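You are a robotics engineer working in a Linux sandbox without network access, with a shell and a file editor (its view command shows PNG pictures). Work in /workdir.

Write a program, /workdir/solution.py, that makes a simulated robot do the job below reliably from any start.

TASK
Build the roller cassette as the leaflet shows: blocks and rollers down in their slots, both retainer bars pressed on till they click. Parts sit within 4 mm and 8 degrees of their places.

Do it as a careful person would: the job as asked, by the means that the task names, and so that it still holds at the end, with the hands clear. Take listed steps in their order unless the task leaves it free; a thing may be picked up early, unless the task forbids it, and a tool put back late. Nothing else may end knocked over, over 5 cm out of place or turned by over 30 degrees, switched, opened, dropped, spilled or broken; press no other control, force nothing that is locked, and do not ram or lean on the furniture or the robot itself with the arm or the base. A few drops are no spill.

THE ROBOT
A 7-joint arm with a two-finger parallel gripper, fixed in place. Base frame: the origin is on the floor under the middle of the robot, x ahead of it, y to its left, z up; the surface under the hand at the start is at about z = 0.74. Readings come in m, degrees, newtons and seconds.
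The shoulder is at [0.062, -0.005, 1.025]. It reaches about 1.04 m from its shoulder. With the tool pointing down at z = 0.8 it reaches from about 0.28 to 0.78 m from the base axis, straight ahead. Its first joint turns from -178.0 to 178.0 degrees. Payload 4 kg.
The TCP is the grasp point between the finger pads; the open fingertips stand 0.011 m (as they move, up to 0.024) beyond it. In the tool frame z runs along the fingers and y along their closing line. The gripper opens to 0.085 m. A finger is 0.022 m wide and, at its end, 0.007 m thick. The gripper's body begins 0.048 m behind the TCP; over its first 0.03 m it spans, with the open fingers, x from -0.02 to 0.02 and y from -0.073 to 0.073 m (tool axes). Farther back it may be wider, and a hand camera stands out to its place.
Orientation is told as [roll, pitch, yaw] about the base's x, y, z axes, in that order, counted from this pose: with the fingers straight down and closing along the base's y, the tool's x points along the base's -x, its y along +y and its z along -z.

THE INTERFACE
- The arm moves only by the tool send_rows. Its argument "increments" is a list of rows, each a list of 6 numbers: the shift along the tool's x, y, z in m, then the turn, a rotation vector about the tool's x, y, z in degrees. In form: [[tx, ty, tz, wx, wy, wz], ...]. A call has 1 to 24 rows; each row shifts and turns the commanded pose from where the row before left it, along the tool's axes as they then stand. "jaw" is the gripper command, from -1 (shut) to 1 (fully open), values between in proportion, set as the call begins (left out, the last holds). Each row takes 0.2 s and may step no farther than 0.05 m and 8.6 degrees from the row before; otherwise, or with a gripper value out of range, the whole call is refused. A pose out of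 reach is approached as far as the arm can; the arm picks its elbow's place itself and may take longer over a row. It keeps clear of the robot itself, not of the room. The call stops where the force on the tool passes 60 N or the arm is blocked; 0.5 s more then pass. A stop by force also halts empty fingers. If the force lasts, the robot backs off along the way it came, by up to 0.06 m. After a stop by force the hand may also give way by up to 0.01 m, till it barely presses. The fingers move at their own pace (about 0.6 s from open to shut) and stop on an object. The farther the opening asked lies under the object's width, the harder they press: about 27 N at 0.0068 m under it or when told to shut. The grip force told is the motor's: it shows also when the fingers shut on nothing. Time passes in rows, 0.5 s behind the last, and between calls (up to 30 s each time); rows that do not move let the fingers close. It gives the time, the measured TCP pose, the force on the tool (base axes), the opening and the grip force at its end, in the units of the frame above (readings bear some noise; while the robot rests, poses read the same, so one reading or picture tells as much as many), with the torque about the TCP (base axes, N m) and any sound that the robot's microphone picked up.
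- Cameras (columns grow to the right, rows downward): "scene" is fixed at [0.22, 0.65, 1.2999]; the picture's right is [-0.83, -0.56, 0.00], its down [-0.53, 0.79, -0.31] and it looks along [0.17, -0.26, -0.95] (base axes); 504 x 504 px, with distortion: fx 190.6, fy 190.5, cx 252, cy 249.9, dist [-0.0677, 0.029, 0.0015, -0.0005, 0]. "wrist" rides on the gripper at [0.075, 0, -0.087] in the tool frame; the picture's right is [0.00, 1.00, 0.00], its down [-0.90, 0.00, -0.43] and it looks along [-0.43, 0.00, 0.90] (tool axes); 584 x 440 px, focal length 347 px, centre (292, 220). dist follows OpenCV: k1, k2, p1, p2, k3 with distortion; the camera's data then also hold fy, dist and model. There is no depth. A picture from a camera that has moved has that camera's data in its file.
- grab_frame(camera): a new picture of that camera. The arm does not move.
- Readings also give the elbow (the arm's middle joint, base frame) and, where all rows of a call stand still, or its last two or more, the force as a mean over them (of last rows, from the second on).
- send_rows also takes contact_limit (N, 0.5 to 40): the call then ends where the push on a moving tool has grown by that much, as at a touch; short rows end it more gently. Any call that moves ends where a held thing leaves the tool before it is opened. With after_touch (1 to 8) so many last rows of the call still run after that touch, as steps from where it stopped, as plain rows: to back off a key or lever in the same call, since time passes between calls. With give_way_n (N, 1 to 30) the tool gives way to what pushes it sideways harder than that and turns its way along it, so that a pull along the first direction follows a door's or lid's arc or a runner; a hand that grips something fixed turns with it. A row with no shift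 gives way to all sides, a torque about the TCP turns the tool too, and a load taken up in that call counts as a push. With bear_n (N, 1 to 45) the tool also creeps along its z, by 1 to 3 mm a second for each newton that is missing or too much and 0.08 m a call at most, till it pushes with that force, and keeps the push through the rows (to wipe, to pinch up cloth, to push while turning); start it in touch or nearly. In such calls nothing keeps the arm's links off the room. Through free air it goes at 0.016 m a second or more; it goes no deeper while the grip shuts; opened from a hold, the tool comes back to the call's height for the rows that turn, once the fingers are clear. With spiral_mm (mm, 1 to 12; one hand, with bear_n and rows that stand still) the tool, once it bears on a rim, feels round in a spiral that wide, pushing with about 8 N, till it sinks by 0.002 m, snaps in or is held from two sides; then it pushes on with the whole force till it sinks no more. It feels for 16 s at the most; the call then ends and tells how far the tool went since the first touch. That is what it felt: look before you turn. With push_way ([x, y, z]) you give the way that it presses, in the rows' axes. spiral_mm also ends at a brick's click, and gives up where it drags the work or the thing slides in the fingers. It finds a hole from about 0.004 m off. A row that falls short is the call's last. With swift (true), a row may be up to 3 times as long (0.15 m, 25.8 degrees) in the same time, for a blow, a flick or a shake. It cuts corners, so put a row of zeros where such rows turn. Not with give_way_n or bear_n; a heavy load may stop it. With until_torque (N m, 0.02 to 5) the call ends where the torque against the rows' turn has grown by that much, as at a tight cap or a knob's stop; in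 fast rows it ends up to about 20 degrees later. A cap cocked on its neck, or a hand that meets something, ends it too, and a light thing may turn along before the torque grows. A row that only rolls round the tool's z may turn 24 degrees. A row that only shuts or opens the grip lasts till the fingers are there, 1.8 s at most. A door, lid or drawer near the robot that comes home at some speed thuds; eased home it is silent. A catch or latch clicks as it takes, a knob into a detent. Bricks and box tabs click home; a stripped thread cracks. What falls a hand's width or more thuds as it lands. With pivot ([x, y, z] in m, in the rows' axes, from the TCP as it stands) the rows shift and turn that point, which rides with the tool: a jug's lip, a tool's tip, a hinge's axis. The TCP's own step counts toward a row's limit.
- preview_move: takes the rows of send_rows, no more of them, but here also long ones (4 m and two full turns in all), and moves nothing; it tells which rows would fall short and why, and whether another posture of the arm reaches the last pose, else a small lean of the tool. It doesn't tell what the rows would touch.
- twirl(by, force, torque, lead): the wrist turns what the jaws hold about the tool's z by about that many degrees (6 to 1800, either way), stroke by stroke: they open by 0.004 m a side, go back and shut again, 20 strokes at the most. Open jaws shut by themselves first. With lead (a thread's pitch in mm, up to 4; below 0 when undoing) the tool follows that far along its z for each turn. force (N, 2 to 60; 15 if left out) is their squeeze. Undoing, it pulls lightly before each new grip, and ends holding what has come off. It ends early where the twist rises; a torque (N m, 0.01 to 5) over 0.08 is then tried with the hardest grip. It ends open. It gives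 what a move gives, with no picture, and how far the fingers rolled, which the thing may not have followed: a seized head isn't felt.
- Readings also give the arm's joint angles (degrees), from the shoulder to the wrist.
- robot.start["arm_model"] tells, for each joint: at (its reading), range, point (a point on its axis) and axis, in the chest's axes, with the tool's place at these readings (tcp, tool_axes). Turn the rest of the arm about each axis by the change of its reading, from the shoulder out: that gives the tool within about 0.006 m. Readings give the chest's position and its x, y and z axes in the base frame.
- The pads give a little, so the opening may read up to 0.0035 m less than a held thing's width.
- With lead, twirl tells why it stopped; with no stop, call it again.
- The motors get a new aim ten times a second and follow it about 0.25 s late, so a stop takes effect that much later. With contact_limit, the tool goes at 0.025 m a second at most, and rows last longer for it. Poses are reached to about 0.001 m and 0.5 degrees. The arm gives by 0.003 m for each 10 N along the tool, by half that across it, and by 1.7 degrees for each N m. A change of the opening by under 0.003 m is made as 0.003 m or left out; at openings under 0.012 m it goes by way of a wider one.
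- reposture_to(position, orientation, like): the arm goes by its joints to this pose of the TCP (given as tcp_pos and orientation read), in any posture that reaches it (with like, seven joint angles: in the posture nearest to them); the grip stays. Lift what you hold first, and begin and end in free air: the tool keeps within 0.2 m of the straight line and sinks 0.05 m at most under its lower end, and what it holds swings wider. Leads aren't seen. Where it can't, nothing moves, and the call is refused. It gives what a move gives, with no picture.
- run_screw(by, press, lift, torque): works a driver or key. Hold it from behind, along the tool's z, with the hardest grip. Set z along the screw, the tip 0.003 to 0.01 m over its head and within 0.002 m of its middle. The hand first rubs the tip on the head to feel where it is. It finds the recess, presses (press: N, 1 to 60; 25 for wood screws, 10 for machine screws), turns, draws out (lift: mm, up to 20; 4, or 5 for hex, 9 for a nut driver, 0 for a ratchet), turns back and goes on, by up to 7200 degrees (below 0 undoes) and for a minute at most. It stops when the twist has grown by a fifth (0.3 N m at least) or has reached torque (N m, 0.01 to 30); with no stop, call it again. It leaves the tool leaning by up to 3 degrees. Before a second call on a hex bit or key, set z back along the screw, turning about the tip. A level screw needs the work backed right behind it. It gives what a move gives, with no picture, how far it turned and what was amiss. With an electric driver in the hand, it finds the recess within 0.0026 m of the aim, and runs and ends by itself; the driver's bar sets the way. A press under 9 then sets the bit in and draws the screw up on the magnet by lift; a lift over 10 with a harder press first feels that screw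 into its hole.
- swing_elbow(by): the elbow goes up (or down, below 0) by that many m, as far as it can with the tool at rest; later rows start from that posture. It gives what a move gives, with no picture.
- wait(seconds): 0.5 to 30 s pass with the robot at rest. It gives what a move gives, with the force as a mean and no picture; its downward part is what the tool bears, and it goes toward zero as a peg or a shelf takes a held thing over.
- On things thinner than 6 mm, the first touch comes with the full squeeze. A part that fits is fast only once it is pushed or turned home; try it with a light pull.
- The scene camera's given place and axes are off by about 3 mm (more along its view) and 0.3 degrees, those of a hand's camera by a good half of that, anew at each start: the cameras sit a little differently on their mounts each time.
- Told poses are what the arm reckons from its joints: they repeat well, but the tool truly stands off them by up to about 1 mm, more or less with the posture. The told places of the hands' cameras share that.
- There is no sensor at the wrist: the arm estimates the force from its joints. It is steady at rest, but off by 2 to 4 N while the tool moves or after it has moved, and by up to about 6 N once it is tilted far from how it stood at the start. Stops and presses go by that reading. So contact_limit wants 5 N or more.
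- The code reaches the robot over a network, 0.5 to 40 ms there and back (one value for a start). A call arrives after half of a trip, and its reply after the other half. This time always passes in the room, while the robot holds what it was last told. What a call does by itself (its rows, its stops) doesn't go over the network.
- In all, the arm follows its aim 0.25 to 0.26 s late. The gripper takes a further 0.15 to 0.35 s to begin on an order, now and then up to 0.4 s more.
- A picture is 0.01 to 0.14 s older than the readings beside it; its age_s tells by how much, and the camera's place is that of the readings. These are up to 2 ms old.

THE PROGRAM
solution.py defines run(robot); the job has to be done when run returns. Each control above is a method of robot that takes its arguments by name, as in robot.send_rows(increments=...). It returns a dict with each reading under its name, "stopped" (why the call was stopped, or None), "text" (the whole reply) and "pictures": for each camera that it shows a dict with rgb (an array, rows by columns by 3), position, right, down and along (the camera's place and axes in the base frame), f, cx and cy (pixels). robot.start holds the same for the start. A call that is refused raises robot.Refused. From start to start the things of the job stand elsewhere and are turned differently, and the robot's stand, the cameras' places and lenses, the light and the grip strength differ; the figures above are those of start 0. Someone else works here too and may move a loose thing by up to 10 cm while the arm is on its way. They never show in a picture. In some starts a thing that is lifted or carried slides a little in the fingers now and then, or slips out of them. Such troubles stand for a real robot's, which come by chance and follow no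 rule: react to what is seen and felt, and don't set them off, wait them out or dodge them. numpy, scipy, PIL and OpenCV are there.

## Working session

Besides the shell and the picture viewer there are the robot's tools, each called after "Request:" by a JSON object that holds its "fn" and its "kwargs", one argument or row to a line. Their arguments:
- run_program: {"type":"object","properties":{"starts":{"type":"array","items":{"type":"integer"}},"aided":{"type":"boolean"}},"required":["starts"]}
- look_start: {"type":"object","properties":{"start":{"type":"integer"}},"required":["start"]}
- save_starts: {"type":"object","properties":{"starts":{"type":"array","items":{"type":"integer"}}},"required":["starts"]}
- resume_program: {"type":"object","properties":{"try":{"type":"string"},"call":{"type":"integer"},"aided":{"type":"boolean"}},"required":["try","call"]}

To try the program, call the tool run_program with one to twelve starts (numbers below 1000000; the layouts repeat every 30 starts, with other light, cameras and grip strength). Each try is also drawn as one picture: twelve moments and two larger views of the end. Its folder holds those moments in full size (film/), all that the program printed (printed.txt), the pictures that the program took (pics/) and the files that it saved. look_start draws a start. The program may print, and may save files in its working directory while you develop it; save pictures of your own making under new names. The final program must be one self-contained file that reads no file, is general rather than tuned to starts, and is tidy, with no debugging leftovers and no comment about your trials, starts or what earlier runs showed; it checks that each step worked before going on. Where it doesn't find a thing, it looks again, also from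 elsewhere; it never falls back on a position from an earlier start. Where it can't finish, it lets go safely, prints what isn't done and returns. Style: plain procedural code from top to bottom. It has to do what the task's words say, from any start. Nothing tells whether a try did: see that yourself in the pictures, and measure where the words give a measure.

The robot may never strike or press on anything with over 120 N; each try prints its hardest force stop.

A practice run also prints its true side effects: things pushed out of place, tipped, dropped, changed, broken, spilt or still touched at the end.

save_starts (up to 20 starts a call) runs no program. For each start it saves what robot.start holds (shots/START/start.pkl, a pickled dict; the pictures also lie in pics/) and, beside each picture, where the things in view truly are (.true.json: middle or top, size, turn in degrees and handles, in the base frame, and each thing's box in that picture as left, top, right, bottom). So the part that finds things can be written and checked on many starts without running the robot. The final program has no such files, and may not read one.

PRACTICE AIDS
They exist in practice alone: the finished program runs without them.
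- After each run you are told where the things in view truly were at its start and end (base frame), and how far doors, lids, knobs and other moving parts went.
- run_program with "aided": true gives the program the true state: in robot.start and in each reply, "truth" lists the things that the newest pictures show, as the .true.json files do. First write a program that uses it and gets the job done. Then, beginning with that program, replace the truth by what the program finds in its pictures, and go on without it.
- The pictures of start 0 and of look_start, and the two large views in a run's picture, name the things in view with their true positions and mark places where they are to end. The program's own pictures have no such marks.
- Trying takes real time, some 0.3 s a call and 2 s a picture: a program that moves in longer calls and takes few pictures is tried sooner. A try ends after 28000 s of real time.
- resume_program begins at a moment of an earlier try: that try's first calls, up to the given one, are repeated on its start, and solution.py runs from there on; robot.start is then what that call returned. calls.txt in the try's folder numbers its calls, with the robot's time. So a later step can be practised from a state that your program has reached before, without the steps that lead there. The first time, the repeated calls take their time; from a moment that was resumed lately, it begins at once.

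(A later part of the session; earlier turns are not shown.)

Request:
{"fn": "run_program", "kwargs": {
  "starts": [62,63,64,65,66,67,68,69,70,71,72,73]
}}

```text
start 62: the program ran to its end; ended at 795 s after 540 calls; force stops 0; side effects: none; picture: runs/032_start62/film.png
truly, at the start (base frame, m): cassette frame middle [0.333, 0.388, 0.787], turned 44.0 degrees; low bearing block middle [0.74, 0.125, 0.747], turned 49.0 degrees; low bearing block middle [0.429, 0.156, 0.747], turned 135.0 degrees; low bearing block middle [0.551, 0.396, 0.747], turned -152.0 degrees; low bearing block middle [0.402, 0.106, 0.747], turned 72.0 degrees; tall bearing block middle [0.33, 0.539, 0.753], turned -62.0 degrees; tall bearing block middle [0.33, 0.135, 0.753], turned 144.0 degrees; tall bearing block middle [0.562, 0.178, 0.753], turned -56.0 degrees; tall bearing block middle [0.654, 0.127, 0.753], turned 107.0 degrees; metal roller middle [0.076, 0.52, 0.77], turned -51.0 degrees; rubber roller middle [0.115, 0.551, 0.77], turned -51.0 degrees; metal roller middle [0.154, 0.582, 0.77], turned -51.0 degrees; rubber roller middle [0.193, 0.613, 0.77], turned -51.0 degrees; adhesive roll middle [0.24, 0.651, 0.77], turned -51.0 degrees; retainer bar middle [0.527, 0.263, 0.749], turned -74.0 degrees; retainer bar middle [0.479, 0.019, 0.749], turned 160.0 degrees
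truly, at the end (base frame, m): cassette frame middle [0.333, 0.388, 0.787], turned 44.0 degrees; low bearing block middle [0.38, 0.462, 0.761], turned 44.0 degrees; low bearing block middle [0.409, 0.432, 0.761], turned 44.0 degrees; tall bearing block middle [0.257, 0.345, 0.782], turned -136.0 degrees; tall bearing block middle [0.409, 0.432, 0.782], turned 44.0 degrees; tall bearing block middle [0.379, 0.463, 0.782], turned -136.0 degrees; metal roller middle [0.319, 0.404, 0.764], turned -136.0 degrees; rubber roller middle [0.318, 0.403, 0.789], turned -136.0 degrees; metal roller middle [0.348, 0.373, 0.764], turned -136.0 degrees; rubber roller middle [0.348, 0.373, 0.789], turned -136.0 degrees; adhesive roll middle [0.334, 0.389, 0.815], turned -136.0 degrees; retainer bar middle [0.272, 0.329, 0.835], turned 44.0 degrees; retainer bar middle [0.394, 0.447, 0.835], turned -136.0 degrees; leaflet middle [0.48, 0.671, 0.873], turned -49.0 degrees; roller cradle middle [0.162, 0.588, 0.756], turned -51.0 degrees
The cassette is built.

start 63: the program ran to its end; ended at 773 s after 530 calls; force stops 0; side effects: none; picture: runs/032_start63/film.png
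truly, at the start (base frame, m): cassette frame middle [0.456, 0.406, 0.787], turned -86.0 degrees; low bearing block middle [0.541, 0.226, 0.747], turned 133.0 degrees; low bearing block middle [0.596, 0.103, 0.747], turned 123.0 degrees; low bearing block middle [0.472, 0.106, 0.747], turned -118.0 degrees; low bearing block middle [0.495, 0.148, 0.747], turned 143.0 degrees; tall bearing block middle [0.322, 0.514, 0.753], turned 64.0 degrees; tall bearing block middle [0.398, 0.141, 0.753], turned -95.0 degrees; tall bearing block middle [0.305, 0.322, 0.753], turned 52.0 degrees; tall bearing block middle [0.493, 0.23, 0.753], turned -56.0 degrees; metal roller middle [0.034, 0.523, 0.77], turned -49.0 degrees; rubber roller middle [0.072, 0.555, 0.77], turned -49.0 degrees; metal roller middle [0.11, 0.588, 0.77], turned -49.0 degrees; rubber roller middle [0.148, 0.62, 0.77], turned -49.0 degrees; adhesive roll middle [0.194, 0.659, 0.77], turned -49.0 degrees; retainer bar middle [0.7, 0.346, 0.749], turned 148.0 degrees; retainer bar middle [0.341, 0.228, 0.749], turned 38.0 degrees
truly, at the end (base frame, m): cassette frame middle [0.456, 0.407, 0.787], turned -86.0 degrees; low bearing block middle [0.429, 0.49, 0.761], turned 94.0 degrees; low bearing block middle [0.471, 0.493, 0.761], turned -86.0 degrees; tall bearing block middle [0.429, 0.49, 0.782], turned -86.0 degrees; tall bearing block middle [0.442, 0.32, 0.782], turned 94.0 degrees; tall bearing block middle [0.471, 0.493, 0.782], turned -86.0 degrees; metal roller middle [0.436, 0.405, 0.764], turned -86.0 degrees; rubber roller middle [0.435, 0.405, 0.789], turned -85.0 degrees; metal roller middle [0.478, 0.409, 0.764], turned -86.0 degrees; rubber roller middle [0.478, 0.408, 0.789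], turned -86.0 degrees; adhesive roll middle [0.457, 0.407, 0.815], turned -86.0 degrees; retainer bar middle [0.45, 0.491, 0.835], turned 94.0 degrees; retainer bar middle [0.463, 0.322, 0.835], turned 94.0 degrees; leaflet middle [0.568, 0.69, 0.873], turned -42.0 degrees; roller cradle middle [0.118, 0.594, 0.756], turned -49.0 degrees
The cassette is built.

start 64: the program ran to its end; ended at 850 s after 562 calls; force stops 0; side effects: none; picture: runs/032_start64/film.png
truly, at the start (base frame, m): cassette frame middle [0.335, 0.455, 0.787], turned 101.0 degrees; low bearing block middle [0.532, 0.381, 0.747], turned 79.0 degrees; low bearing block middle [0.575, 0.188, 0.747], turned -77.0 degrees; low bearing block middle [0.478, 0.189, 0.747], turned -95.0 degrees; low bearing block middle [0.458, 0.132, 0.747], turned 126.0 degrees; tall bearing block middle [0.169, 0.402, 0.753], turned 77.0 degrees; tall bearing block middle [0.673, 0.431, 0.753], turned 85.0 degrees; tall bearing block middle [0.418, 0.583, 0.753], turned 167.0 degrees; tall bearing block middle [0.625, 0.374, 0.753], turned -120.0 degrees; metal roller middle [0.08, 0.601, 0.77], turned -38.0 degrees; rubber roller middle [0.111, 0.641, 0.77], turned -38.0 degrees; metal roller middle [0.142, 0.68, 0.77], turned -38.0 degrees; rubber roller middle [0.173, 0.719, 0.77], turned -38.0 degrees; adhesive roll middle [0.21, 0.766, 0.77], turned -38.0 degrees; retainer bar middle [0.6, 0.093, 0.749], turned 143.0 degrees; retainer bar middle [0.557, 0.272, 0.749], turned -74.0 degrees
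truly, at the end (base frame, m): cassette frame middle [0.335, 0.455, 0.787], turned 101.0 degrees; low bearing block middle [0.298, 0.535, 0.761], turned -78.0 degrees; low bearing block middle [0.339, 0.543, 0.761], turned 102.0 degrees; tall bearing block middle [0.331, 0.367, 0.782], turned 101.0 degrees; tall bearing block middle [0.298, 0.534, 0.782], turned 101.0 degrees; tall bearing block middle [0.339, 0.543, 0.782], turned -79.0 degrees; metal roller middle [0.356, 0.459, 0.764], turned -79.0 degrees; rubber roller middle [0.357, 0.46, 0.789], turned -79.0 degrees; metal roller middle [0.315, 0.452, 0.764], turned -79.0 degrees; rubber roller middle [0.314, 0.45, 0.789], turned -79.0 degrees; adhesive roll middle [0.335, 0.455, 0.815], turned -79.0 degrees; retainer bar middle [0.319, 0.538, 0.835], turned 101.0 degrees; retainer bar middle [0.352, 0.372, 0.835], turned -79.0 degrees; roller cradle middle [0.148, 0.687, 0.756], turned -38.0 degrees; leaflet middle [0.575, 0.689, 0.873], turned -52.0 degrees
The cassette is built.

start 65: the program ran to its end; ended at 897 s after 559 calls; force stops 0; side effects: none; picture: runs/032_start65/film.png
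truly, at the start (base frame, m): cassette frame middle [0.376, 0.543, 0.787], turned 44.0 degrees; low bearing block middle [0.619, 0.322, 0.747], turned 146.0 degrees; low bearing block middle [0.528, 0.621, 0.747], turned -136.0 degrees; low bearing block middle [0.688, 0.209, 0.747], turned 52.0 degrees; low bearing block middle [0.385, 0.37, 0.747], turned -39.0 degrees; tall bearing block middle [0.421, 0.447, 0.753], turned -174.0 degrees; tall bearing block middle [0.26, 0.445, 0.753], turned -78.0 degrees; tall bearing block middle [0.538, 0.392, 0.753], turned -55.0 degrees; tall bearing block middle [0.484, 0.343, 0.753], turned 100.0 degrees; metal roller middle [0.066, 0.682, 0.77], turned -66.0 degrees; rubber roller middle [0.112, 0.702, 0.77], turned -66.0 degrees; metal roller middle [0.157, 0.723, 0.77], turned -66.0 degrees; rubber roller middle [0.203, 0.743, 0.77], turned -66.0 degrees; adhesive roll middle [0.258, 0.767, 0.77], turned -66.0 degrees; retainer bar middle [0.678, 0.369, 0.749], turned -146.0 degrees; retainer bar middle [0.561, 0.25, 0.749], turned 22.0 degrees
truly, at the end (base frame, m): cassette frame middle [0.376, 0.543, 0.787], turned 44.0 degrees; low bearing block middle [0.423, 0.617, 0.761], turned -136.0 degrees; low bearing block middle [0.453, 0.587, 0.761], turned 44.0 degrees; tall bearing block middle [0.3, 0.5, 0.782], turned 44.0 degrees; tall bearing block middle [0.453, 0.586, 0.782], turned 44.0 degrees; tall bearing block middle [0.423, 0.617, 0.782], turned -136.0 degrees; metal roller middle [0.361, 0.558, 0.764], turned -136.0 degrees; rubber roller middle [0.361, 0.559, 0.789], turned -136.0 degrees; metal roller middle [0.391, 0.528, 0.764], turned -136.0 degrees; rubber roller middle [0.391, 0.527,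 0.789], turned -136.0 degrees; adhesive roll middle [0.376, 0.543, 0.815], turned -136.0 degrees; retainer bar middle [0.438, 0.602, 0.835], turned -136.0 degrees; retainer bar middle [0.315, 0.484, 0.835], turned 44.0 degrees; leaflet middle [0.581, 0.788, 0.873], turned -49.0 degrees; roller cradle middle [0.166, 0.727, 0.756], turned -66.0 degrees
The cassette is built.

start 66: the program ran to its end; ended at 837 s after 545 calls; force stops 0; side effects: none; picture: runs/032_start66/film.png
truly, at the start (base frame, m): cassette frame middle [0.357, 0.561, 0.787], turned -134.0 degrees; low bearing block middle [0.18, 0.463, 0.747], turned -59.0 degrees; low bearing block middle [0.25, 0.408, 0.747], turned -142.0 degrees; low bearing block middle [0.466, 0.129, 0.747], turned -92.0 degrees; low bearing block middle [0.491, 0.22, 0.747], turned -110.0 degrees; tall bearing block middle [0.398, 0.277, 0.753], turned -124.0 degrees; tall bearing block middle [0.35, 0.304, 0.753], turned 35.0 degrees; tall bearing block middle [0.535, 0.195, 0.753], turned 72.0 degrees; tall bearing block middle [0.527, 0.317, 0.753], turned 153.0 degrees; metal roller middle [0.042, 0.689, 0.77], turned -76.0 degrees; rubber roller middle [0.091, 0.702, 0.77], turned -76.0 degrees; metal roller middle [0.139, 0.714, 0.77], turned -76.0 degrees; rubber roller middle [0.188, 0.727, 0.77], turned -76.0 degrees; adhesive roll middle [0.246, 0.742, 0.77], turned -76.0 degrees; retainer bar middle [0.439, 0.399, 0.749], turned 10.0 degrees; retainer bar middle [0.618, 0.346, 0.749], turned -50.0 degrees
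truly, at the end (base frame, m): cassette frame middle [0.357, 0.561, 0.787], turned -134.0 degrees; low bearing block middle [0.401, 0.636, 0.761], turned 46.0 degrees; low bearing block middle [0.431, 0.607, 0.761], turned -134.0 degrees; tall bearing block middle [0.431, 0.607, 0.782], turned -134.0 degrees; tall bearing block middle [0.313, 0.485, 0.782], turned 46.0 degrees; tall bearing block middle [0.401, 0.637, 0.782], turned -134.0 degrees; tall bearing block middle [0.283, 0.515, 0.782], turned -134.0 degrees; metal roller middle [0.342, 0.575, 0.764], turned -134.0 degrees; rubber roller middle [0.342, 0.576, 0.789], turned -134.0 degrees; rubber roller middle [0.373, 0.545, 0.789], turned -134.0 degrees; adhesive roll middle [0.357, 0.56, 0.815], turned -134.0 degrees; retainer bar middle [0.298, 0.5, 0.835], turned 46.0 degrees; retainer bar middle [0.416, 0.622, 0.835], turned 46.0 degrees; leaflet middle [0.595, 0.723, 0.873], turned -52.0 degrees; roller cradle middle [0.148, 0.717, 0.756], turned -76.0 degrees
The cassette is built.

start 67: the program ran to its end; ended at 820 s after 537 calls; force stops 0; side effects: none; picture: runs/032_start67/film.png
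truly, at the start (base frame, m): cassette frame middle [0.383, 0.399, 0.787], turned 148.0 degrees; low bearing block middle [0.616, 0.322, 0.747], turned -76.0 degrees; low bearing block middle [0.683, 0.396, 0.747], turned -97.0 degrees; low bearing block middle [0.651, -0.022, 0.747], turned -33.0 degrees; low bearing block middle [0.74, 0.221, 0.747], turned 40.0 degrees; tall bearing block middle [0.371, 0.603, 0.753], turned 149.0 degrees; tall bearing block middle [0.26, 0.305, 0.753], turned -145.0 degrees; tall bearing block middle [0.554, 0.132, 0.753], turned -20.0 degrees; tall bearing block middle [0.563, 0.341, 0.753], turned -83.0 degrees; metal roller middle [0.091, 0.531, 0.77], turned -34.0 degrees; rubber roller middle [0.119, 0.572, 0.77], turned -34.0 degrees; metal roller middle [0.147, 0.613, 0.77], turned -34.0 degrees; rubber roller middle [0.176, 0.654, 0.77], turned -34.0 degrees; adhesive roll middle [0.209, 0.704, 0.77], turned -34.0 degrees; retainer bar middle [0.495, 0.471, 0.749], turned -120.0 degrees; retainer bar middle [0.638, 0.191, 0.749], turned -38.0 degrees
truly, at the end (base frame, m): cassette frame middle [0.383, 0.399, 0.787], turned 148.0 degrees; low bearing block middle [0.3, 0.426, 0.761], turned -32.0 degrees; low bearing block middle [0.322, 0.462, 0.761], turned 148.0 degrees; tall bearing block middle [0.322, 0.462, 0.782], turned 148.0 degrees; tall bearing block middle [0.3, 0.426, 0.782], turned -32.0 degrees; metal roller middle [0.373, 0.38, 0.764], turned -32.0 degrees; rubber roller middle [0.395, 0.417, 0.789], turned -32.0 degrees; metal roller middle [0.395, 0.416, 0.764], turned -32.0 degrees; rubber roller middle [0.372, 0.38, 0.789], turned -32.0 degrees; adhesive roll middle [0.383, 0.399, 0.815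], turned -32.0 degrees; retainer bar middle [0.455, 0.353, 0.835], turned 148.0 degrees; retainer bar middle [0.311, 0.444, 0.835], turned -32.0 degrees; roller cradle middle [0.153, 0.621, 0.756], turned -34.0 degrees; leaflet middle [0.56, 0.668, 0.873], turned -40.0 degrees
The cassette is built.

start 68: the program ran to its end; ended at 835 s after 552 calls; force stops 0; side effects: none; picture: runs/032_start68/film.png
truly, at the start (base frame, m): cassette frame middle [0.37, 0.422, 0.787], turned -145.0 degrees; low bearing block middle [0.57, 0.084, 0.747], turned 110.0 degrees; low bearing block middle [0.524, 0.26, 0.747], turned -164.0 degrees; low bearing block middle [0.488, 0.535, 0.747], turned -26.0 degrees; low bearing block middle [0.74, 0.194, 0.747], turned 17.0 degrees; tall bearing block middle [0.658, 0.372, 0.753], turned 147.0 degrees; tall bearing block middle [0.543, 0.497, 0.753], turned 5.0 degrees; tall bearing block middle [0.47, 0.342, 0.753], turned -128.0 degrees; tall bearing block middle [0.718, 0.028, 0.753], turned 103.0 degrees; metal roller middle [0.105, 0.602, 0.77], turned -73.0 degrees; rubber roller middle [0.153, 0.617, 0.77], turned -73.0 degrees; metal roller middle [0.201, 0.632, 0.77], turned -73.0 degrees; rubber roller middle [0.248, 0.647, 0.77], turned -73.0 degrees; adhesive roll middle [0.305, 0.664, 0.77], turned -73.0 degrees; retainer bar middle [0.798, 0.269, 0.749], turned -58.0 degrees; retainer bar middle [0.582, 0.183, 0.749], turned -101.0 degrees
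truly, at the end (base frame, m): cassette frame middle [0.291, 0.443, 0.787], turned -143.0 degrees; low bearing block middle [0.372, 0.478, 0.761], turned -143.0 degrees; low bearing block middle [0.347, 0.511, 0.761], turned 37.0 degrees; tall bearing block middle [0.372, 0.478, 0.782], turned -143.0 degrees; tall bearing block middle [0.211, 0.409, 0.782], turned 37.0 degrees; tall bearing block middle [0.346, 0.511, 0.782], turned -143.0 degrees; metal roller middle [0.278, 0.46, 0.764], turned -143.0 degrees; rubber roller middle [0.278, 0.46, 0.789], turned -143.0 degrees; metal roller middle [0.304, 0.426, 0.764], turned -143.0 degrees; rubber roller middle [0.305, 0.426, 0.789], turned -143.0 degrees; adhesive roll middle [0.291, 0.443, 0.815], turned -143.0 degrees; retainer bar middle [0.359, 0.494, 0.835], turned 37.0 degrees; retainer bar middle [0.224, 0.392, 0.835], turned 37.0 degrees; roller cradle middle [0.21, 0.635, 0.756], turned -73.0 degrees; leaflet middle [0.635, 0.713, 0.873], turned -50.0 degrees
The cassette is built.

start 69: the program ran to its end; ended at 859 s after 524 calls; force stops 0; side effects: none; picture: runs/032_start69/film.png
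truly, at the start (base frame, m): cassette frame middle [0.405, 0.409, 0.787], turned 164.0 degrees; low bearing block middle [0.531, 0.129, 0.747], turned -40.0 degrees; low bearing block middle [0.791, 0.142, 0.747], turned -20.0 degrees; low bearing block middle [0.583, 0.442, 0.747], turned 174.0 degrees; low bearing block middle [0.653, 0.401, 0.747], turned 54.0 degrees; tall bearing block middle [0.521, 0.548, 0.753], turned -128.0 degrees; tall bearing block middle [0.422, 0.176, 0.753], turned -112.0 degrees; tall bearing block middle [0.655, 0.166, 0.753], turned 86.0 degrees; tall bearing block middle [0.676, 0.358, 0.753], turned 4.0 degrees; metal roller middle [0.127, 0.573, 0.77], turned -48.0 degrees; rubber roller middle [0.164, 0.606, 0.77], turned -48.0 degrees; metal roller middle [0.201, 0.64, 0.77], turned -48.0 degrees; rubber roller middle [0.238, 0.674, 0.77], turned -48.0 degrees; adhesive roll middle [0.282, 0.714, 0.77], turned -48.0 degrees; retainer bar middle [0.578, 0.266, 0.749], turned -45.0 degrees; retainer bar middle [0.595, 0.125, 0.749], turned 44.0 degrees
truly, at the end (base frame, m): cassette frame middle [0.341, 0.384, 0.787], turned 164.0 degrees; low bearing block middle [0.265, 0.428, 0.761], turned -16.0 degrees; low bearing block middle [0.253, 0.387, 0.761], turned -16.0 degrees; tall bearing block middle [0.428, 0.381, 0.782], turned -16.0 degrees; tall bearing block middle [0.253, 0.387, 0.782], turned 164.0 degrees; tall bearing block middle [0.264, 0.429, 0.782], turned -16.0 degrees; metal roller middle [0.346, 0.405, 0.764], turned 164.0 degrees; rubber roller middle [0.347, 0.405, 0.789], turned 164.0 degrees; metal roller middle [0.335, 0.364, 0.764], turned 164.0 degrees; rubber roller middle [0.335, 0.363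, 0.789], turned 164.0 degrees; adhesive roll middle [0.341, 0.384, 0.815], turned 164.0 degrees; retainer bar middle [0.422, 0.361, 0.835], turned -16.0 degrees; retainer bar middle [0.259, 0.408, 0.835], turned 164.0 degrees; roller cradle middle [0.208, 0.646, 0.756], turned -48.0 degrees
The cassette is built.

start 70: the program ran to its end; ended at 831 s after 539 calls; force stops 0; side effects: none; picture: runs/032_start70/film.png
truly, at the start (base frame, m): cassette frame middle [0.271, 0.432, 0.787], turned -59.0 degrees; low bearing block middle [0.095, 0.444, 0.747], turned 132.0 degrees; low bearing block middle [0.534, 0.488, 0.747], turned 159.0 degrees; low bearing block middle [0.428, 0.22, 0.747], turned 75.0 degrees; low bearing block middle [0.441, 0.295, 0.747], turned 127.0 degrees; tall bearing block middle [0.637, 0.346, 0.753], turned 88.0 degrees; tall bearing block middle [0.56, 0.181, 0.753], turned -177.0 degrees; tall bearing block middle [0.438, 0.493, 0.753], turned 98.0 degrees; tall bearing block middle [0.631, 0.408, 0.753], turned -164.0 degrees; metal roller middle [0.002, 0.642, 0.77], turned -54.0 degrees; rubber roller middle [0.042, 0.672, 0.77], turned -54.0 degrees; metal roller middle [0.082, 0.702, 0.77], turned -54.0 degrees; rubber roller middle [0.123, 0.731, 0.77], turned -54.0 degrees; adhesive roll middle [0.171, 0.767, 0.77], turned -54.0 degrees; retainer bar middle [0.321, 0.62, 0.749], turned 125.0 degrees; retainer bar middle [0.518, 0.334, 0.749], turned -34.0 degrees
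truly, at the end (base frame, m): cassette frame middle [0.271, 0.432, 0.787], turned -59.0 degrees; low bearing block middle [0.21, 0.494, 0.761], turned 120.0 degrees; low bearing block middle [0.245, 0.516, 0.761], turned 121.0 degrees; tall bearing block middle [0.246, 0.516, 0.782], turned 121.0 degrees; tall bearing block middle [0.209, 0.494, 0.782], turned 121.0 degrees; tall bearing block middle [0.334, 0.37, 0.782], turned 121.0 degrees; metal roller middle [0.254, 0.421, 0.764], turned -59.0 degrees; rubber roller middle [0.29, 0.443, 0.789], turned -59.0 degrees; metal roller middle [0.289, 0.442, 0.764], turned -59.0 degrees; rubber roller middle [0.253, 0.421, 0.789], turned -59.0 degrees; adhesive roll middle [0.271, 0.432, 0.815], turned -59.0 degrees; retainer bar middle [0.315, 0.359, 0.835], turned 121.0 degrees; retainer bar middle [0.228, 0.505, 0.835], turned -59.0 degrees; roller cradle middle [0.09, 0.707, 0.756], turned -54.0 degrees; leaflet middle [0.425, 0.787, 0.873], turned -49.0 degrees
The cassette is built.

start 71: the program ran to its end; ended at 735 s after 515 calls; force stops 0; side effects: none; picture: runs/032_start71/film.png
truly, at the start (base frame, m): cassette frame middle [0.3, 0.29, 0.787], turned -77.0 degrees; low bearing block middle [0.406, 0.384, 0.747], turned -36.0 degrees; low bearing block middle [0.545, 0.292, 0.747], turned 67.0 degrees; low bearing block middle [0.582, 0.149, 0.747], turned -137.0 degrees; low bearing block middle [0.622, -0.044, 0.747], turned 111.0 degrees; tall bearing block middle [0.688, 0.148, 0.753], turned -89.0 degrees; tall bearing block middle [0.448, 0.08, 0.753], turned -173.0 degrees; tall bearing block middle [0.566, 0.055, 0.753], turned 154.0 degrees; tall bearing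 block middle [0.634, 0.257, 0.753], turned 167.0 degrees; metal roller middle [0.085, 0.491, 0.77], turned -43.0 degrees; rubber roller middle [0.119, 0.527, 0.77], turned -43.0 degrees; metal roller middle [0.153, 0.564, 0.77], turned -43.0 degrees; rubber roller middle [0.187, 0.601, 0.77], turned -43.0 degrees; adhesive roll middle [0.228, 0.645, 0.77], turned -43.0 degrees; retainer bar middle [0.533, 0.385, 0.749], turned 159.0 degrees; retainer bar middle [0.719, 0.222, 0.749], turned 6.0 degrees
truly, at the end (base frame, m): cassette frame middle [0.3, 0.29, 0.787], turned -77.0 degrees; low bearing block middle [0.301, 0.378, 0.761], turned -77.0 degrees; low bearing block middle [0.261, 0.369, 0.761], turned 103.0 degrees; tall bearing block middle [0.26, 0.369, 0.782], turned -77.0 degrees; tall bearing block middle [0.302, 0.378, 0.782], turned 103.0 degrees; metal roller middle [0.32, 0.295, 0.764], turned -77.0 degrees; rubber roller middle [0.321, 0.295, 0.789], turned -77.0 degrees; metal roller middle [0.279, 0.286, 0.764], turned -77.0 degrees; rubber roller middle [0.279, 0.286, 0.789], turned -77.0 degrees; adhesive roll middle [0.3, 0.29, 0.815], turned -77.0 degrees; retainer bar middle [0.319, 0.207, 0.835], turned 103.0 degrees; retainer bar middle [0.281, 0.373, 0.835], turned 103.0 degrees; roller cradle middle [0.159, 0.571, 0.756], turned -43.0 degrees; leaflet middle [0.62, 0.575, 0.873], turned -47.0 degrees
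The cassette is built.

start 72: the program ran to its end; ended at 802 s after 532 calls; force stops 0; side effects: none; picture: runs/032_start72/film.png
truly, at the start (base frame, m): cassette frame middle [0.312, 0.511, 0.787], turned -43.0 degrees; low bearing block middle [0.454, 0.437, 0.747], turned -96.0 degrees; low bearing block middle [0.496, 0.129, 0.747], turned 109.0 degrees; low bearing block middle [0.339, 0.227, 0.747], turned 64.0 degrees; low bearing block middle [0.234, 0.301, 0.747], turned 60.0 degrees; tall bearing block middle [0.525, 0.329, 0.753], turned -50.0 degrees; tall bearing block middle [0.507, 0.223, 0.753], turned 177.0 degrees; tall bearing block middle [0.424, 0.296, 0.753], turned -174.0 degrees; tall bearing block middle [0.408, 0.589, 0.753], turned -91.0 degrees; metal roller middle [-0.008, 0.611, 0.77], turned -45.0 degrees; rubber roller middle [0.027, 0.647, 0.77], turned -45.0 degrees; metal roller middle [0.062, 0.682, 0.77], turned -45.0 degrees; rubber roller middle [0.097, 0.718, 0.77], turned -45.0 degrees; adhesive roll middle [0.139, 0.76, 0.77], turned -45.0 degrees; retainer bar middle [0.291, 0.378, 0.749], turned 30.0 degrees; retainer bar middle [0.413, 0.208, 0.749], turned -140.0 degrees
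truly, at the end (base frame, m): cassette frame middle [0.312, 0.511, 0.787], turned -43.0 degrees; low bearing block middle [0.235, 0.554, 0.761], turned 137.0 degrees; low bearing block middle [0.263, 0.585, 0.761], turned 137.0 degrees; tall bearing block middle [0.264, 0.585, 0.782], turned -43.0 degrees; tall bearing block middle [0.235, 0.554, 0.782], turned 137.0 degrees; tall bearing block middle [0.359, 0.438, 0.782], turned 137.0 degrees; tall bearing block middle [0.388, 0.47, 0.782], turned -43.0 degrees; metal roller middle [0.297, 0.496, 0.764], turned -43.0 degrees; rubber roller middle [0.297, 0.495, 0.789], turned -43.0 degrees; metal roller middle [0.326, 0.527, 0.764], turned -43.0 degrees; rubber roller middle [0.326, 0.527, 0.789], turned -43.0 degrees; adhesive roll middle [0.311, 0.512, 0.815], turned -43.0 degrees; retainer bar middle [0.374, 0.454, 0.835], turned -43.0 degrees; retainer bar middle [0.249, 0.569, 0.835], turned -43.0 degrees; roller cradle middle [0.068, 0.689, 0.756], turned -45.0 degrees; leaflet middle [0.481, 0.746, 0.873], turned -54.0 degrees
The cassette is built.

start 73: the program ran to its end; ended at 817 s after 549 calls; force stops 0; side effects: none; picture: runs/032_start73/film.png
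truly, at the start (base frame, m): cassette frame middle [0.363, 0.341, 0.787], turned -125.0 degrees; low bearing block middle [0.846, 0.011, 0.747], turned -100.0 degrees; low bearing block middle [0.441, 0.093, 0.747], turned 141.0 degrees; low bearing block middle [0.36, 0.171, 0.747], turned -24.0 degrees; low bearing block middle [0.587, -0.011, 0.747], turned 39.0 degrees; tall bearing block middle [0.646, 0.283, 0.753], turned 159.0 degrees; tall bearing block middle [0.465, 0.15, 0.753], turned -147.0 degrees; tall bearing block middle [0.54, 0.29, 0.753], turned -13.0 degrees; tall bearing block middle [0.586, 0.074, 0.753], turned -39.0 degrees; metal roller middle [0.166, 0.426, 0.77], turned -33.0 degrees; rubber roller middle [0.193, 0.468, 0.77], turned -33.0 degrees; metal roller middle [0.221, 0.51, 0.77], turned -33.0 degrees; rubber roller middle [0.248, 0.552, 0.77], turned -33.0 degrees; adhesive roll middle [0.281, 0.602, 0.77], turned -33.0 degrees; retainer bar middle [0.562, 0.406, 0.749], turned -95.0 degrees; retainer bar middle [0.683, 0.212, 0.749], turned 87.0 degrees
truly, at the end (base frame, m): cassette frame middle [0.363, 0.341, 0.787], turned -125.0 degrees; low bearing block middle [0.395, 0.423, 0.761], turned -125.0 degrees; low bearing block middle [0.43, 0.399, 0.761], turned 55.0 degrees; tall bearing block middle [0.43, 0.399, 0.782], turned -125.0 degrees; tall bearing block middle [0.297, 0.284, 0.782], turned -125.0 degrees; tall bearing block middle [0.332, 0.259, 0.782], turned 55.0 degrees; tall bearing block middle [0.394, 0.423, 0.782], turned 55.0 degrees; metal roller middle [0.381, 0.329, 0.764], turned -125.0 degrees; rubber roller middle [0.381, 0.328, 0.789], turned -125.0 degrees; metal roller middle [0.346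, 0.353, 0.764], turned -125.0 degrees; rubber roller middle [0.346, 0.354, 0.789], turned -125.0 degrees; adhesive roll middle [0.363, 0.341, 0.815], turned -125.0 degrees; retainer bar middle [0.315, 0.272, 0.835], turned -125.0 degrees; retainer bar middle [0.412, 0.411, 0.835], turned 55.0 degrees; roller cradle middle [0.226, 0.518, 0.756], turned -33.0 degrees; leaflet middle [0.646, 0.604, 0.873], turned -51.0 degrees
The cassette is built.
```

```bash
cd /workdir; for s in 68 69; do echo == $s; grep -n -B8 -A8 "LARGE MOVED" runs/032_start$s/log.txt | cut -c1-170 | head -50; done; grep -E "TAKE FAILED|INSERT FAILED|sits=0|DROPPED|SEARCH [a-z]|UNWIND|put_down" runs/032_*/log.txt | cut -c1-130 | head -50
```

```text
== 68
45-    lower ok=1 t=99.7 miss[0.8 -0.5 0.5 0.1 0.0 0.0] F[-0.6 -0.6 0.5] gap30.7  
46-    set_jaw ok=1 t=100.9 miss[-0.3 0.4 -0.2 0.1 0.0 0.0] F[-0.3 0.0 0.1] gap18.9  
47- insert low block (-0.0850 -0.0210 0.0142 y180.0) r0.437
48-  look v012 sight t=109 J [65 28 13 101 -4 53 73] dev9
49-    hold low q0.70 d[-0.0 -0.0 -0.1] rot[-0.0 0.1 -0.2] 
50-    frame ok=0 q-0.01 d[-0.0 0.0 0.0 0.0 0.0 -0.0]
51-  look v013 look_round t=113 J [57 32 6 74 -4 74 93] dev4
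52-  look v014 look_round t=121 J [81 38 51 75 -29 80 -68] dev27
53:    LARGE MOVED frame [-53.1 63.1 0.0 0.0 0.0 1.9]
54-  look v015 sight t=132 J [74 26 10 105 -2 52 63] dev7
55-    hold low q0.67 d[0.0 0.0 -0.0] rot[0.1 -0.1 0.1] 
56-    frame ok=1 q0.69 d[0.0 -0.8 0.0 0.0 0.0 0.0]
57-  look v016 sight t=134 J [73 29 9 107 -3 45 64] dev6
58-    hold low q0.68 d[0.0 -0.0 -0.0] rot[0.0 -0.2 -0.0] 
59-    frame ok=1 q0.70 d[-0.2 -0.4 0.0 0.0 0.0 -0.2]
60-    lower ok=1 t=141.8 miss[0.3 -0.1 -3.0 -0.4 0.4 0.0] F[-0.4 -0.9 6.7] gap18.9  
61-    release at [-84.6 -21.0 14.2 -0.5 -0.6 179.9]
== 69
41-    lower ok=1 t=83.8 miss[-0.4 0.1 -0.2 -0.0 0.0 0.3] F[2.7 -0.4 -2.4] gap30.4  
42-    set_jaw ok=1 t=84.9 miss[0.0 -0.0 0.0 -0.0 0.0 0.2] F[2.8 -0.5 -2.3] gap18.8  
43- insert low block (-0.0850 -0.0210 0.0142 y0.0) r0.594
44-  look v010 sight t=92 J [31 46 -23 70 17 65 20] dev-12
45-    hold low q0.63 d[-0.1 -0.0 -0.1] rot[-0.0 0.1 -0.1] 
46-    frame ok=0 q-0.02 d[0.0 0.0 0.0 0.0 0.0 -0.0]
47-  look v011 look_round t=100 J [29 39 -40 70 25 80 72] dev-21
48-  look v012 look_round t=108 J [50 33 1 71 -1 76 -89] dev0
49:    LARGE MOVED frame [56.2 43.1 0.0 0.0 0.0 0.2]
50-  look v013 sight t=118 J [29 39 -26 85 18 58 15] dev-16
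51-    hold low q0.66 d[-0.1 0.1 0.0] rot[-0.1 -0.2 -0.0] 
52-    frame ok=1 q0.69 d[0.0 0.3 0.0 0.0 0.0 -0.2]
53-  look v014 sight t=122 J [30 41 -25 88 19 52 13] dev-15
54-    hold low q0.65 d[-0.0 -0.1 0.1] rot[-0.1 -0.1 0.2] 
55-    frame ok=1 q0.65 d[-0.2 0.1 0.0 0.0 0.0 0.0]
56-    lower ok=1 t=130.7 miss[0.4 -0.6 -2.7 -0.1 0.2 -0.0] F[2.3 0.3 4.7] gap18.8  
57-    release at [-84.6 -21.1 13.9 -0.1 0.3 0.1]
runs/032_start62/log.txt: TAKE FAILED
runs/032_start62/log.txt: SEARCH tall block 2 1
runs/032_start62/log.txt: SEARCH done
runs/032_start64/log.txt: put_down
runs/032_start64/log.txt:  look v046 put_down t=486 J [43 37 28 107 -32 50 -31] dev19
runs/032_start64/log.txt: TAKE FAILED
runs/032_start64/log.txt: SEARCH retainer bar 1 0
runs/032_start64/log.txt: SEARCH done
runs/032_start65/log.txt: put_down
runs/032_start65/log.txt:  look v022 put_down t=225 J [33 53 24 70 -23 52 8] dev11
runs/032_start65/log.txt: TAKE FAILED
runs/032_start65/log.txt: SEARCH tall block 1 0
runs/032_start65/log.txt: SEARCH done
runs/032_start66/log.txt: TAKE FAILED
runs/032_start66/log.txt: SEARCH tall block 3 2
runs/032_start66/log.txt: SEARCH done
runs/032_start67/log.txt: SEARCH low block 4 3
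runs/032_start67/log.txt: SEARCH done
runs/032_start67/log.txt:    DROPPED in travel line_up (0.2227 0.5374 0.8931 y146.5) gap0.0 None stopped in row 7: the held thing 
runs/032_start67/log.txt: SEARCH rubber roller 2 1
runs/032_start67/log.txt: SEARCH done
runs/032_start68/log.txt: SEARCH tall block 4 3
runs/032_start68/log.txt: SEARCH done
runs/032_start68/log.txt: put_down
runs/032_start68/log.txt:  look v071 put_down t=767 J [25 48 15 83 -31 34 40] dev9
runs/032_start69/log.txt: put_down
runs/032_start69/log.txt:  look v025 put_down t=265 J [37 53 -4 68 10 51 -35] dev-2
runs/032_start70/log.txt: put_down
runs/032_start70/log.txt:  look v019 put_down t=186 J [36 45 16 87 -19 67 -12] dev10
runs/032_start70/log.txt: -> INSERT FAILED
runs/032_start70/log.txt: SEARCH low block 2 1
runs/032_start70/log.txt: SEARCH done
runs/032_start71/log.txt: UNWIND [123 -42 80 88 42 98 141] [-6 15 -3 85 1 80 90] time_s: 14.0 | tcp_pos: [0.4787, -0.0288, 1.0686]
runs/032_start72/log.txt:    DROPPED in travel line_up (0.1314 0.7383 0.8945 y135.7) gap32.5 None stopped in row 4: the held thing
runs/032_start72/log.txt: SEARCH adhesive roll 1 0
runs/032_start72/log.txt: SEARCH done
runs/032_start73/log.txt: SEARCH low block 4 3
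runs/032_start73/log.txt: SEARCH done
runs/032_start73/log.txt: put_down
runs/032_start73/log.txt:  look v024 put_down t=246 J [15 47 20 85 -18 31 0] dev11
```

View /workdir/runs/032_start68/film.png

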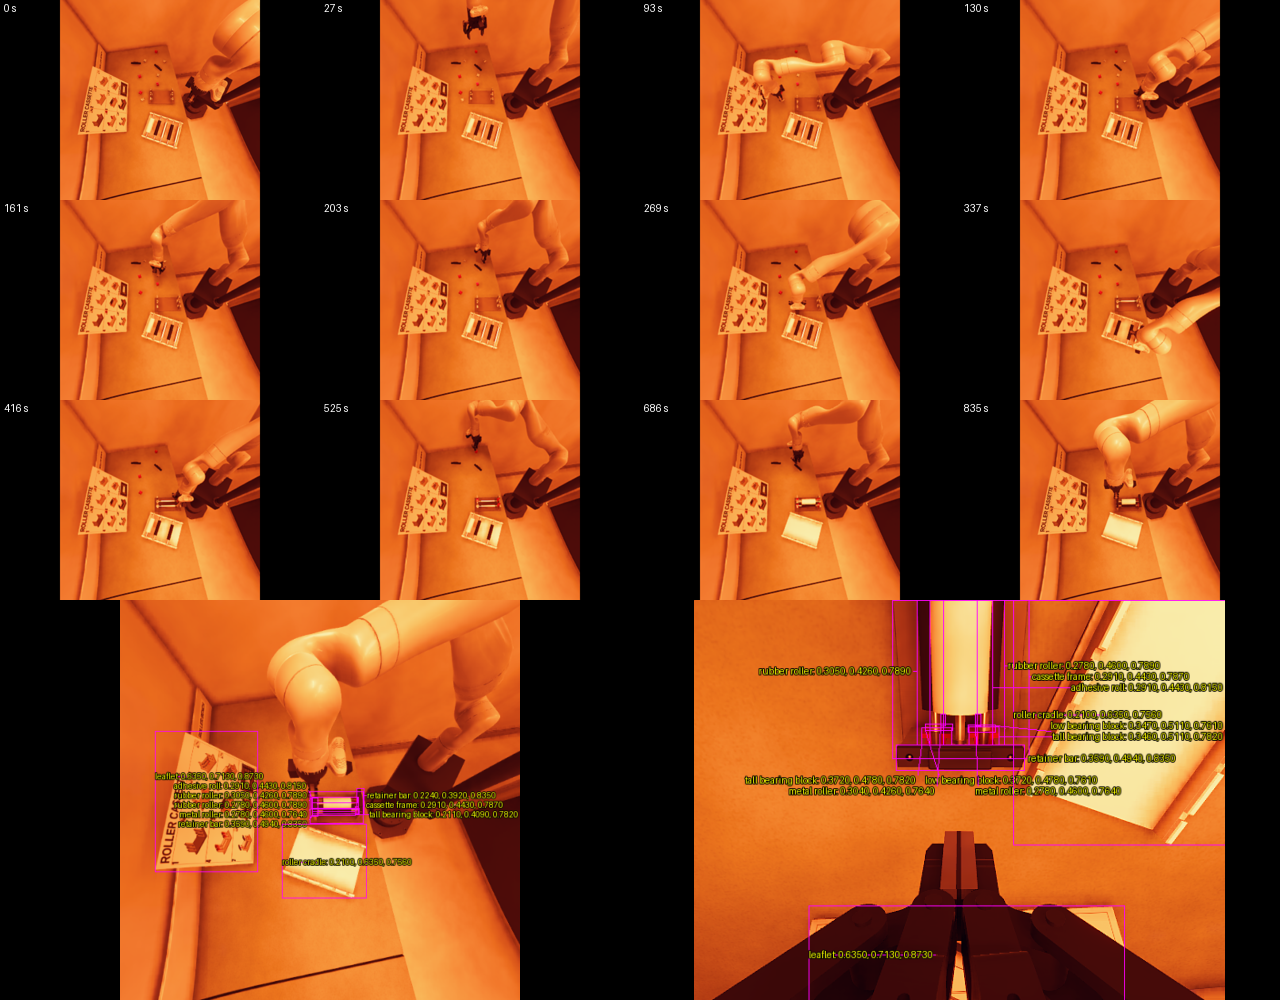

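```bash
cd /workdir; grep -n -B32 -A30 "INSERT FAILED" runs/032_start70/log.txt | cut -c1-190 | head -80; echo; grep -n -B3 -A25 "DROPPED" runs/032_start72/log.txt | cut -c1-170 | head -50
```

```text
59-  look v013 take t=112 J [45 40 11 93 -9 52 7] dev7
60-    lower ok=1 t=116.8 miss[-0.1 -0.2 0.3 0.1 0.0 0.1] F[1.0 -1.3 1.7] gap30.8  
61-    set_jaw ok=1 t=117.9 miss[-0.1 -0.1 0.1 0.1 0.0 0.0] F[1.0 -1.3 1.9] gap18.9  
62- insert low block (-0.0850 0.0210 0.0142 y0.0) r0.421
63-  look v014 sight t=125 J [63 27 12 102 -8 54 -17] dev8
64-    hold low q0.66 d[-0.1 -0.1 -0.3] rot[-0.0 0.2 0.6] 
65-    frame ok=1 q0.69 d[-0.3 -0.1 0.0 0.0 0.0 0.0]
66-  look v015 sight t=130 J [62 31 10 105 -9 48 -15] dev7
67-    hold low q0.62 d[-0.0 0.1 0.0] rot[-0.0 -0.1 0.0] 
68-    frame ok=1 q0.63 d[0.0 0.9 0.0 0.0 0.0 -0.0]
69-    lower ok=1 t=141.0 miss[0.5 -0.8 -2.9 0.1 0.0 -0.0] F[-0.3 -1.5 8.6] gap18.9  
70-    release at [-84.5 20.7 14.1 -0.1 -0.1 -0.0]
71-    set_jaw ok=1 t=143.1 miss[0.1 0.1 0.5 0.1 0.0 -0.0] F[1.1 -0.3 2.5] gap24.8  
72- -> inserted
73-  look v016 sits t=146 J [63 28 11 103 -8 53 -16] dev8
74-    frame ok=1 q0.64 d[0.0 -0.0 0.0 0.0 0.0 0.0]
75-    sits=1 low block q0.60 d[0.0 -0.0 -0.0 0.0 -0.0 0.0]
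76- plan 0.3s seat
77- take low block (0.4279 0.2193 0.7385 y75.3) up1.0 r0.428 ax0 p3 r0 tw-52
78-  look v017 take t=154 J [49 32 24 111 -17 38 -31] dev16
79-    lower ok=1 t=160.2 miss[-0.1 0.0 0.8 -0.2 0.3 0.0] F[0.4 -1.3 2.5] gap30.8  
80-    set_jaw ok=1 t=161.3 miss[-0.0 -0.0 0.0 -0.1 0.2 -0.5] F[0.4 -1.3 2.2] gap18.9  
81- insert low block (0.0850 -0.0210 0.0142 y0.0) r0.547
82-  look v018 sight t=170 J [78 38 12 82 -6 57 -35] dev7
83-    hold low q0.43 d[-10.9 -0.1 11.9] rot[-0.1 -159.4 -0.0] 
84-    frame ok=1 q0.68 d[0.0 -0.7 0.0 0.0 0.0 0.1]
85- put_down
86-  look v019 put_down t=186 J [36 45 16 87 -19 67 -12] dev10
87-    hold low q0.40 d[0.1 -0.0 -0.3] rot[-0.0 0.4 0.0] 
88-    lower ok=0 t=199.1 miss[-5.0 0.4 -16.8 -0.2 -0.1 -0.0] F[0.3 -0.8 1.5] gap18.9 stopped in row 6: touch 
89-    release at [-245.7 -30.1 25.7 -173.7 46.6 0.2]
90-    set_jaw ok=1 t=201.1 miss[-0.0 0.0 0.0 0.0 0.0 -0.0] F[0.4 -0.9 1.5] gap24.5  
91: -> INSERT FAILED
92- SEARCH low block 2 1
93-  look v020 look_round t=208 J [60 27 35 101 -18 57 -72] dev24
94-  look v021 look_round t=216 J [29 25 -10 100 5 55 86] dev-7
95-    note_fallen 20.8s
96-    FALLEN low block (0.4283 0.2372 0.7399 y90.9) [0.4285 0.2371 0.7470] up1.0 q0.55 ev113
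97- SEARCH done
98- plan 0.4s seat
99- take low block (0.4283 0.2372 0.7399 y90.9) up1.0 r0.438 ax0 p0 r0 tw-29
100-  look v022 take t=248 J [44 35 18 104 -16 45 -16] dev12
101-    lower ok=1 t=255.6 miss[0.5 -0.1 0.2 -0.1 0.0 -0.1] F[1.6 -1.1 2.5] gap30.4  
102-    set_jaw ok=1 t=256.7 miss[-0.3 -0.2 -0.4 0.2 -0.2 0.2] F[1.6 -1.1 2.0] gap18.9  
103- insert low block (0.0850 -0.0210 0.0142 y0.0) r0.548
104-  look v023 sight t=265 J [76 40 11 78 -8 63 -33] dev6
105-    hold low q0.66 d[-0.2 -0.1 0.6] rot[-0.2 1.3 0.0] 
106-    frame ok=1 q0.70 d[-0.1 0.4 0.0 0.0 0.0 0.1]
107-  look v024 sight t=268 J [76 43 12 79 -10 60 -31] dev6
108-    hold low q0.66 d[0.0 0.0 -0.1] rot[0.0 -0.0 -0.2] 
109-    frame ok=1 q0.74 d[0.2 -0.0 0.0 0.0 0.0 -0.1]
110-    lower ok=1 t=273.3 miss[0.5 -0.0 -3.5 0.2 0.3 -0.0] F[1.6 -2.8 6.9] gap18.9  
111-    release at [84.9 -21.7 14.7 -0.4 -0.2 0.2]
112-    set_jaw ok=1 t=275.6 miss[-0.0 0.0 0.0 0.1 0.3 -0.0] F[1.9 -1.2 1.3] gap24.8  
113- -> inserted
114-  look v025 sits t=279 J [76 41 11 78 -9 63 -32] dev6
115-    frame ok=1 q0.73 d[0.2 -0.2 0.0 0.0 0.0 0.0]
116-    sits=1 low block q0.71 d[0.2 -0.2 -0.0 0.0 0.0 0.0]
117- plan 0.6s seat
118- take low block (0.5333 0.4888 0.7386 y158.8) up1.0 r0.680 ax0 p0 r0 tw23
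119-  look v026 take t=288 J [47 63 3 41 -2 76 24] dev1
120-    lower ok=1 t=293.7 miss[-0.3 0.9 0.6 0.4 -0.2 -0.0] F[0.3 -0.4 2.1] gap30.8  
121-    set_jaw ok=1 t=295.1 miss[0.3 -1.1 -0.2 0.3 -0.1 -0.0] F[0.2 -0.5 1.4] gap19.2  

277-    lower ok=1 t=599.8 miss[0.1 -0.6 -0.2 0.0 -0.1 -0.2] F[-1.1 -0.8 0.5] gap55.3  
278-    set_jaw ok=1 t=601.6 miss[0.4 0.1 0.0 0.2 0.1 -0.1] F[-1.6 -1.9 0.3] gap44.1  
279- insert adhesive roll (0.0000 0.0000 0.0750 y180.0) r0.571
280:    DROPPED in travel line_up (0.1314 0.7383 0.8945 y135.7) gap32.5 None stopped in row 4: the held thing left the tool; the commanded pose is now the me
281-    set_jaw ok=1 t=606.9 miss[-0.1 0.1 -0.2 0.0 0.1 0.0] F[-1.2 -0.3 -0.9] gap50.0  
282- SEARCH adhesive roll 1 0
283-  look v058 look_round t=614 J [75 46 -22 56 16 81 81] dev-9
284-  look v059 look_round t=623 J [92 44 19 57 -13 81 -82] dev8
285-    note_fallen 35.1s
286-    FALLEN adhesive roll (0.1415 0.7665 0.7720 y139.8) [0.1415 0.7665 0.7720] up1.0 q0.62 ev229
287- SEARCH done
288- plan 0.4s seat
289- take adhesive roll (0.1414 0.7666 0.7717 y139.9) up1.0 r0.771 ax1 p0 r12 tw51
290-  look v060 take t=663 J [87 74 -10 16 20 83 50] dev-1
291-    lower ok=1 t=667.8 miss[-0.5 0.2 -0.1 0.1 0.0 0.1] F[-2.3 -0.5 1.6] gap55.3  
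292-    set_jaw ok=1 t=670.2 miss[0.1 -0.0 -0.1 -0.1 -0.3 -0.4] F[-1.2 -0.9 1.1] gap43.5  
293- insert adhesive roll (0.0000 0.0000 0.0750 y0.0) r0.571
294-  look v061 sight t=679 J [56 44 -16 73 12 65 65] dev-8
295-    hold adh q0.81 d[-0.3 -0.1 -1.4] rot[0.0 0.2 0.1] 
296-    frame ok=1 q0.55 d[0.0 -0.1 0.0 0.0 0.0 -0.0]
297-  look v062 sight t=684 J [56 46 -15 75 13 60 64] dev-8
298-    hold adh q0.82 d[-0.0 0.0 -0.0] rot[-0.0 -0.0 -0.0] 
299-    frame ok=1 q0.60 d[-0.3 -0.0 0.0 0.0 0.0 0.0]
300-    lower ok=1 t=689.1 miss[0.8 -0.3 -3.1 -0.1 0.4 -0.1] F[-1.9 -3.1 4.8] gap43.5  
301-    release at [0.7 0.0 75.1 0.1 -0.2 -0.1]
302-    set_jaw ok=1 t=691.2 miss[-0.2 0.1 0.8 -0.0 -0.4 -0.1] F[-1.3 -0.8 0.7] gap50.0  
303- -> inserted
304-  look v063 sits t=694 J [56 45 -16 72 13 66 64] dev-8
305-    frame ok=1 q0.64 d[0.2 0.2 0.0 0.0 0.0 -0.0]
```

```bash
cd /workdir; ls runs/032_start72 | grep -v pkl | head; grep -n -i -E "left|thud" runs/032_start72/calls.txt | cut -c1-200 | head -5; sed -n 1,6p runs/032_start72/calls.txt | cut -c1-200; du -sh runs
```

```text
calls.txt
film
film.png
log.txt
pics
printed.txt
solution.py
1 0.0 s grab_frame
2 8.4 s send_rows
3 9.1 s send_rows
4 10.1 s send_rows
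5 10.1 s grab_frame
6 12.4 s send_rows
7.4G	runs
```

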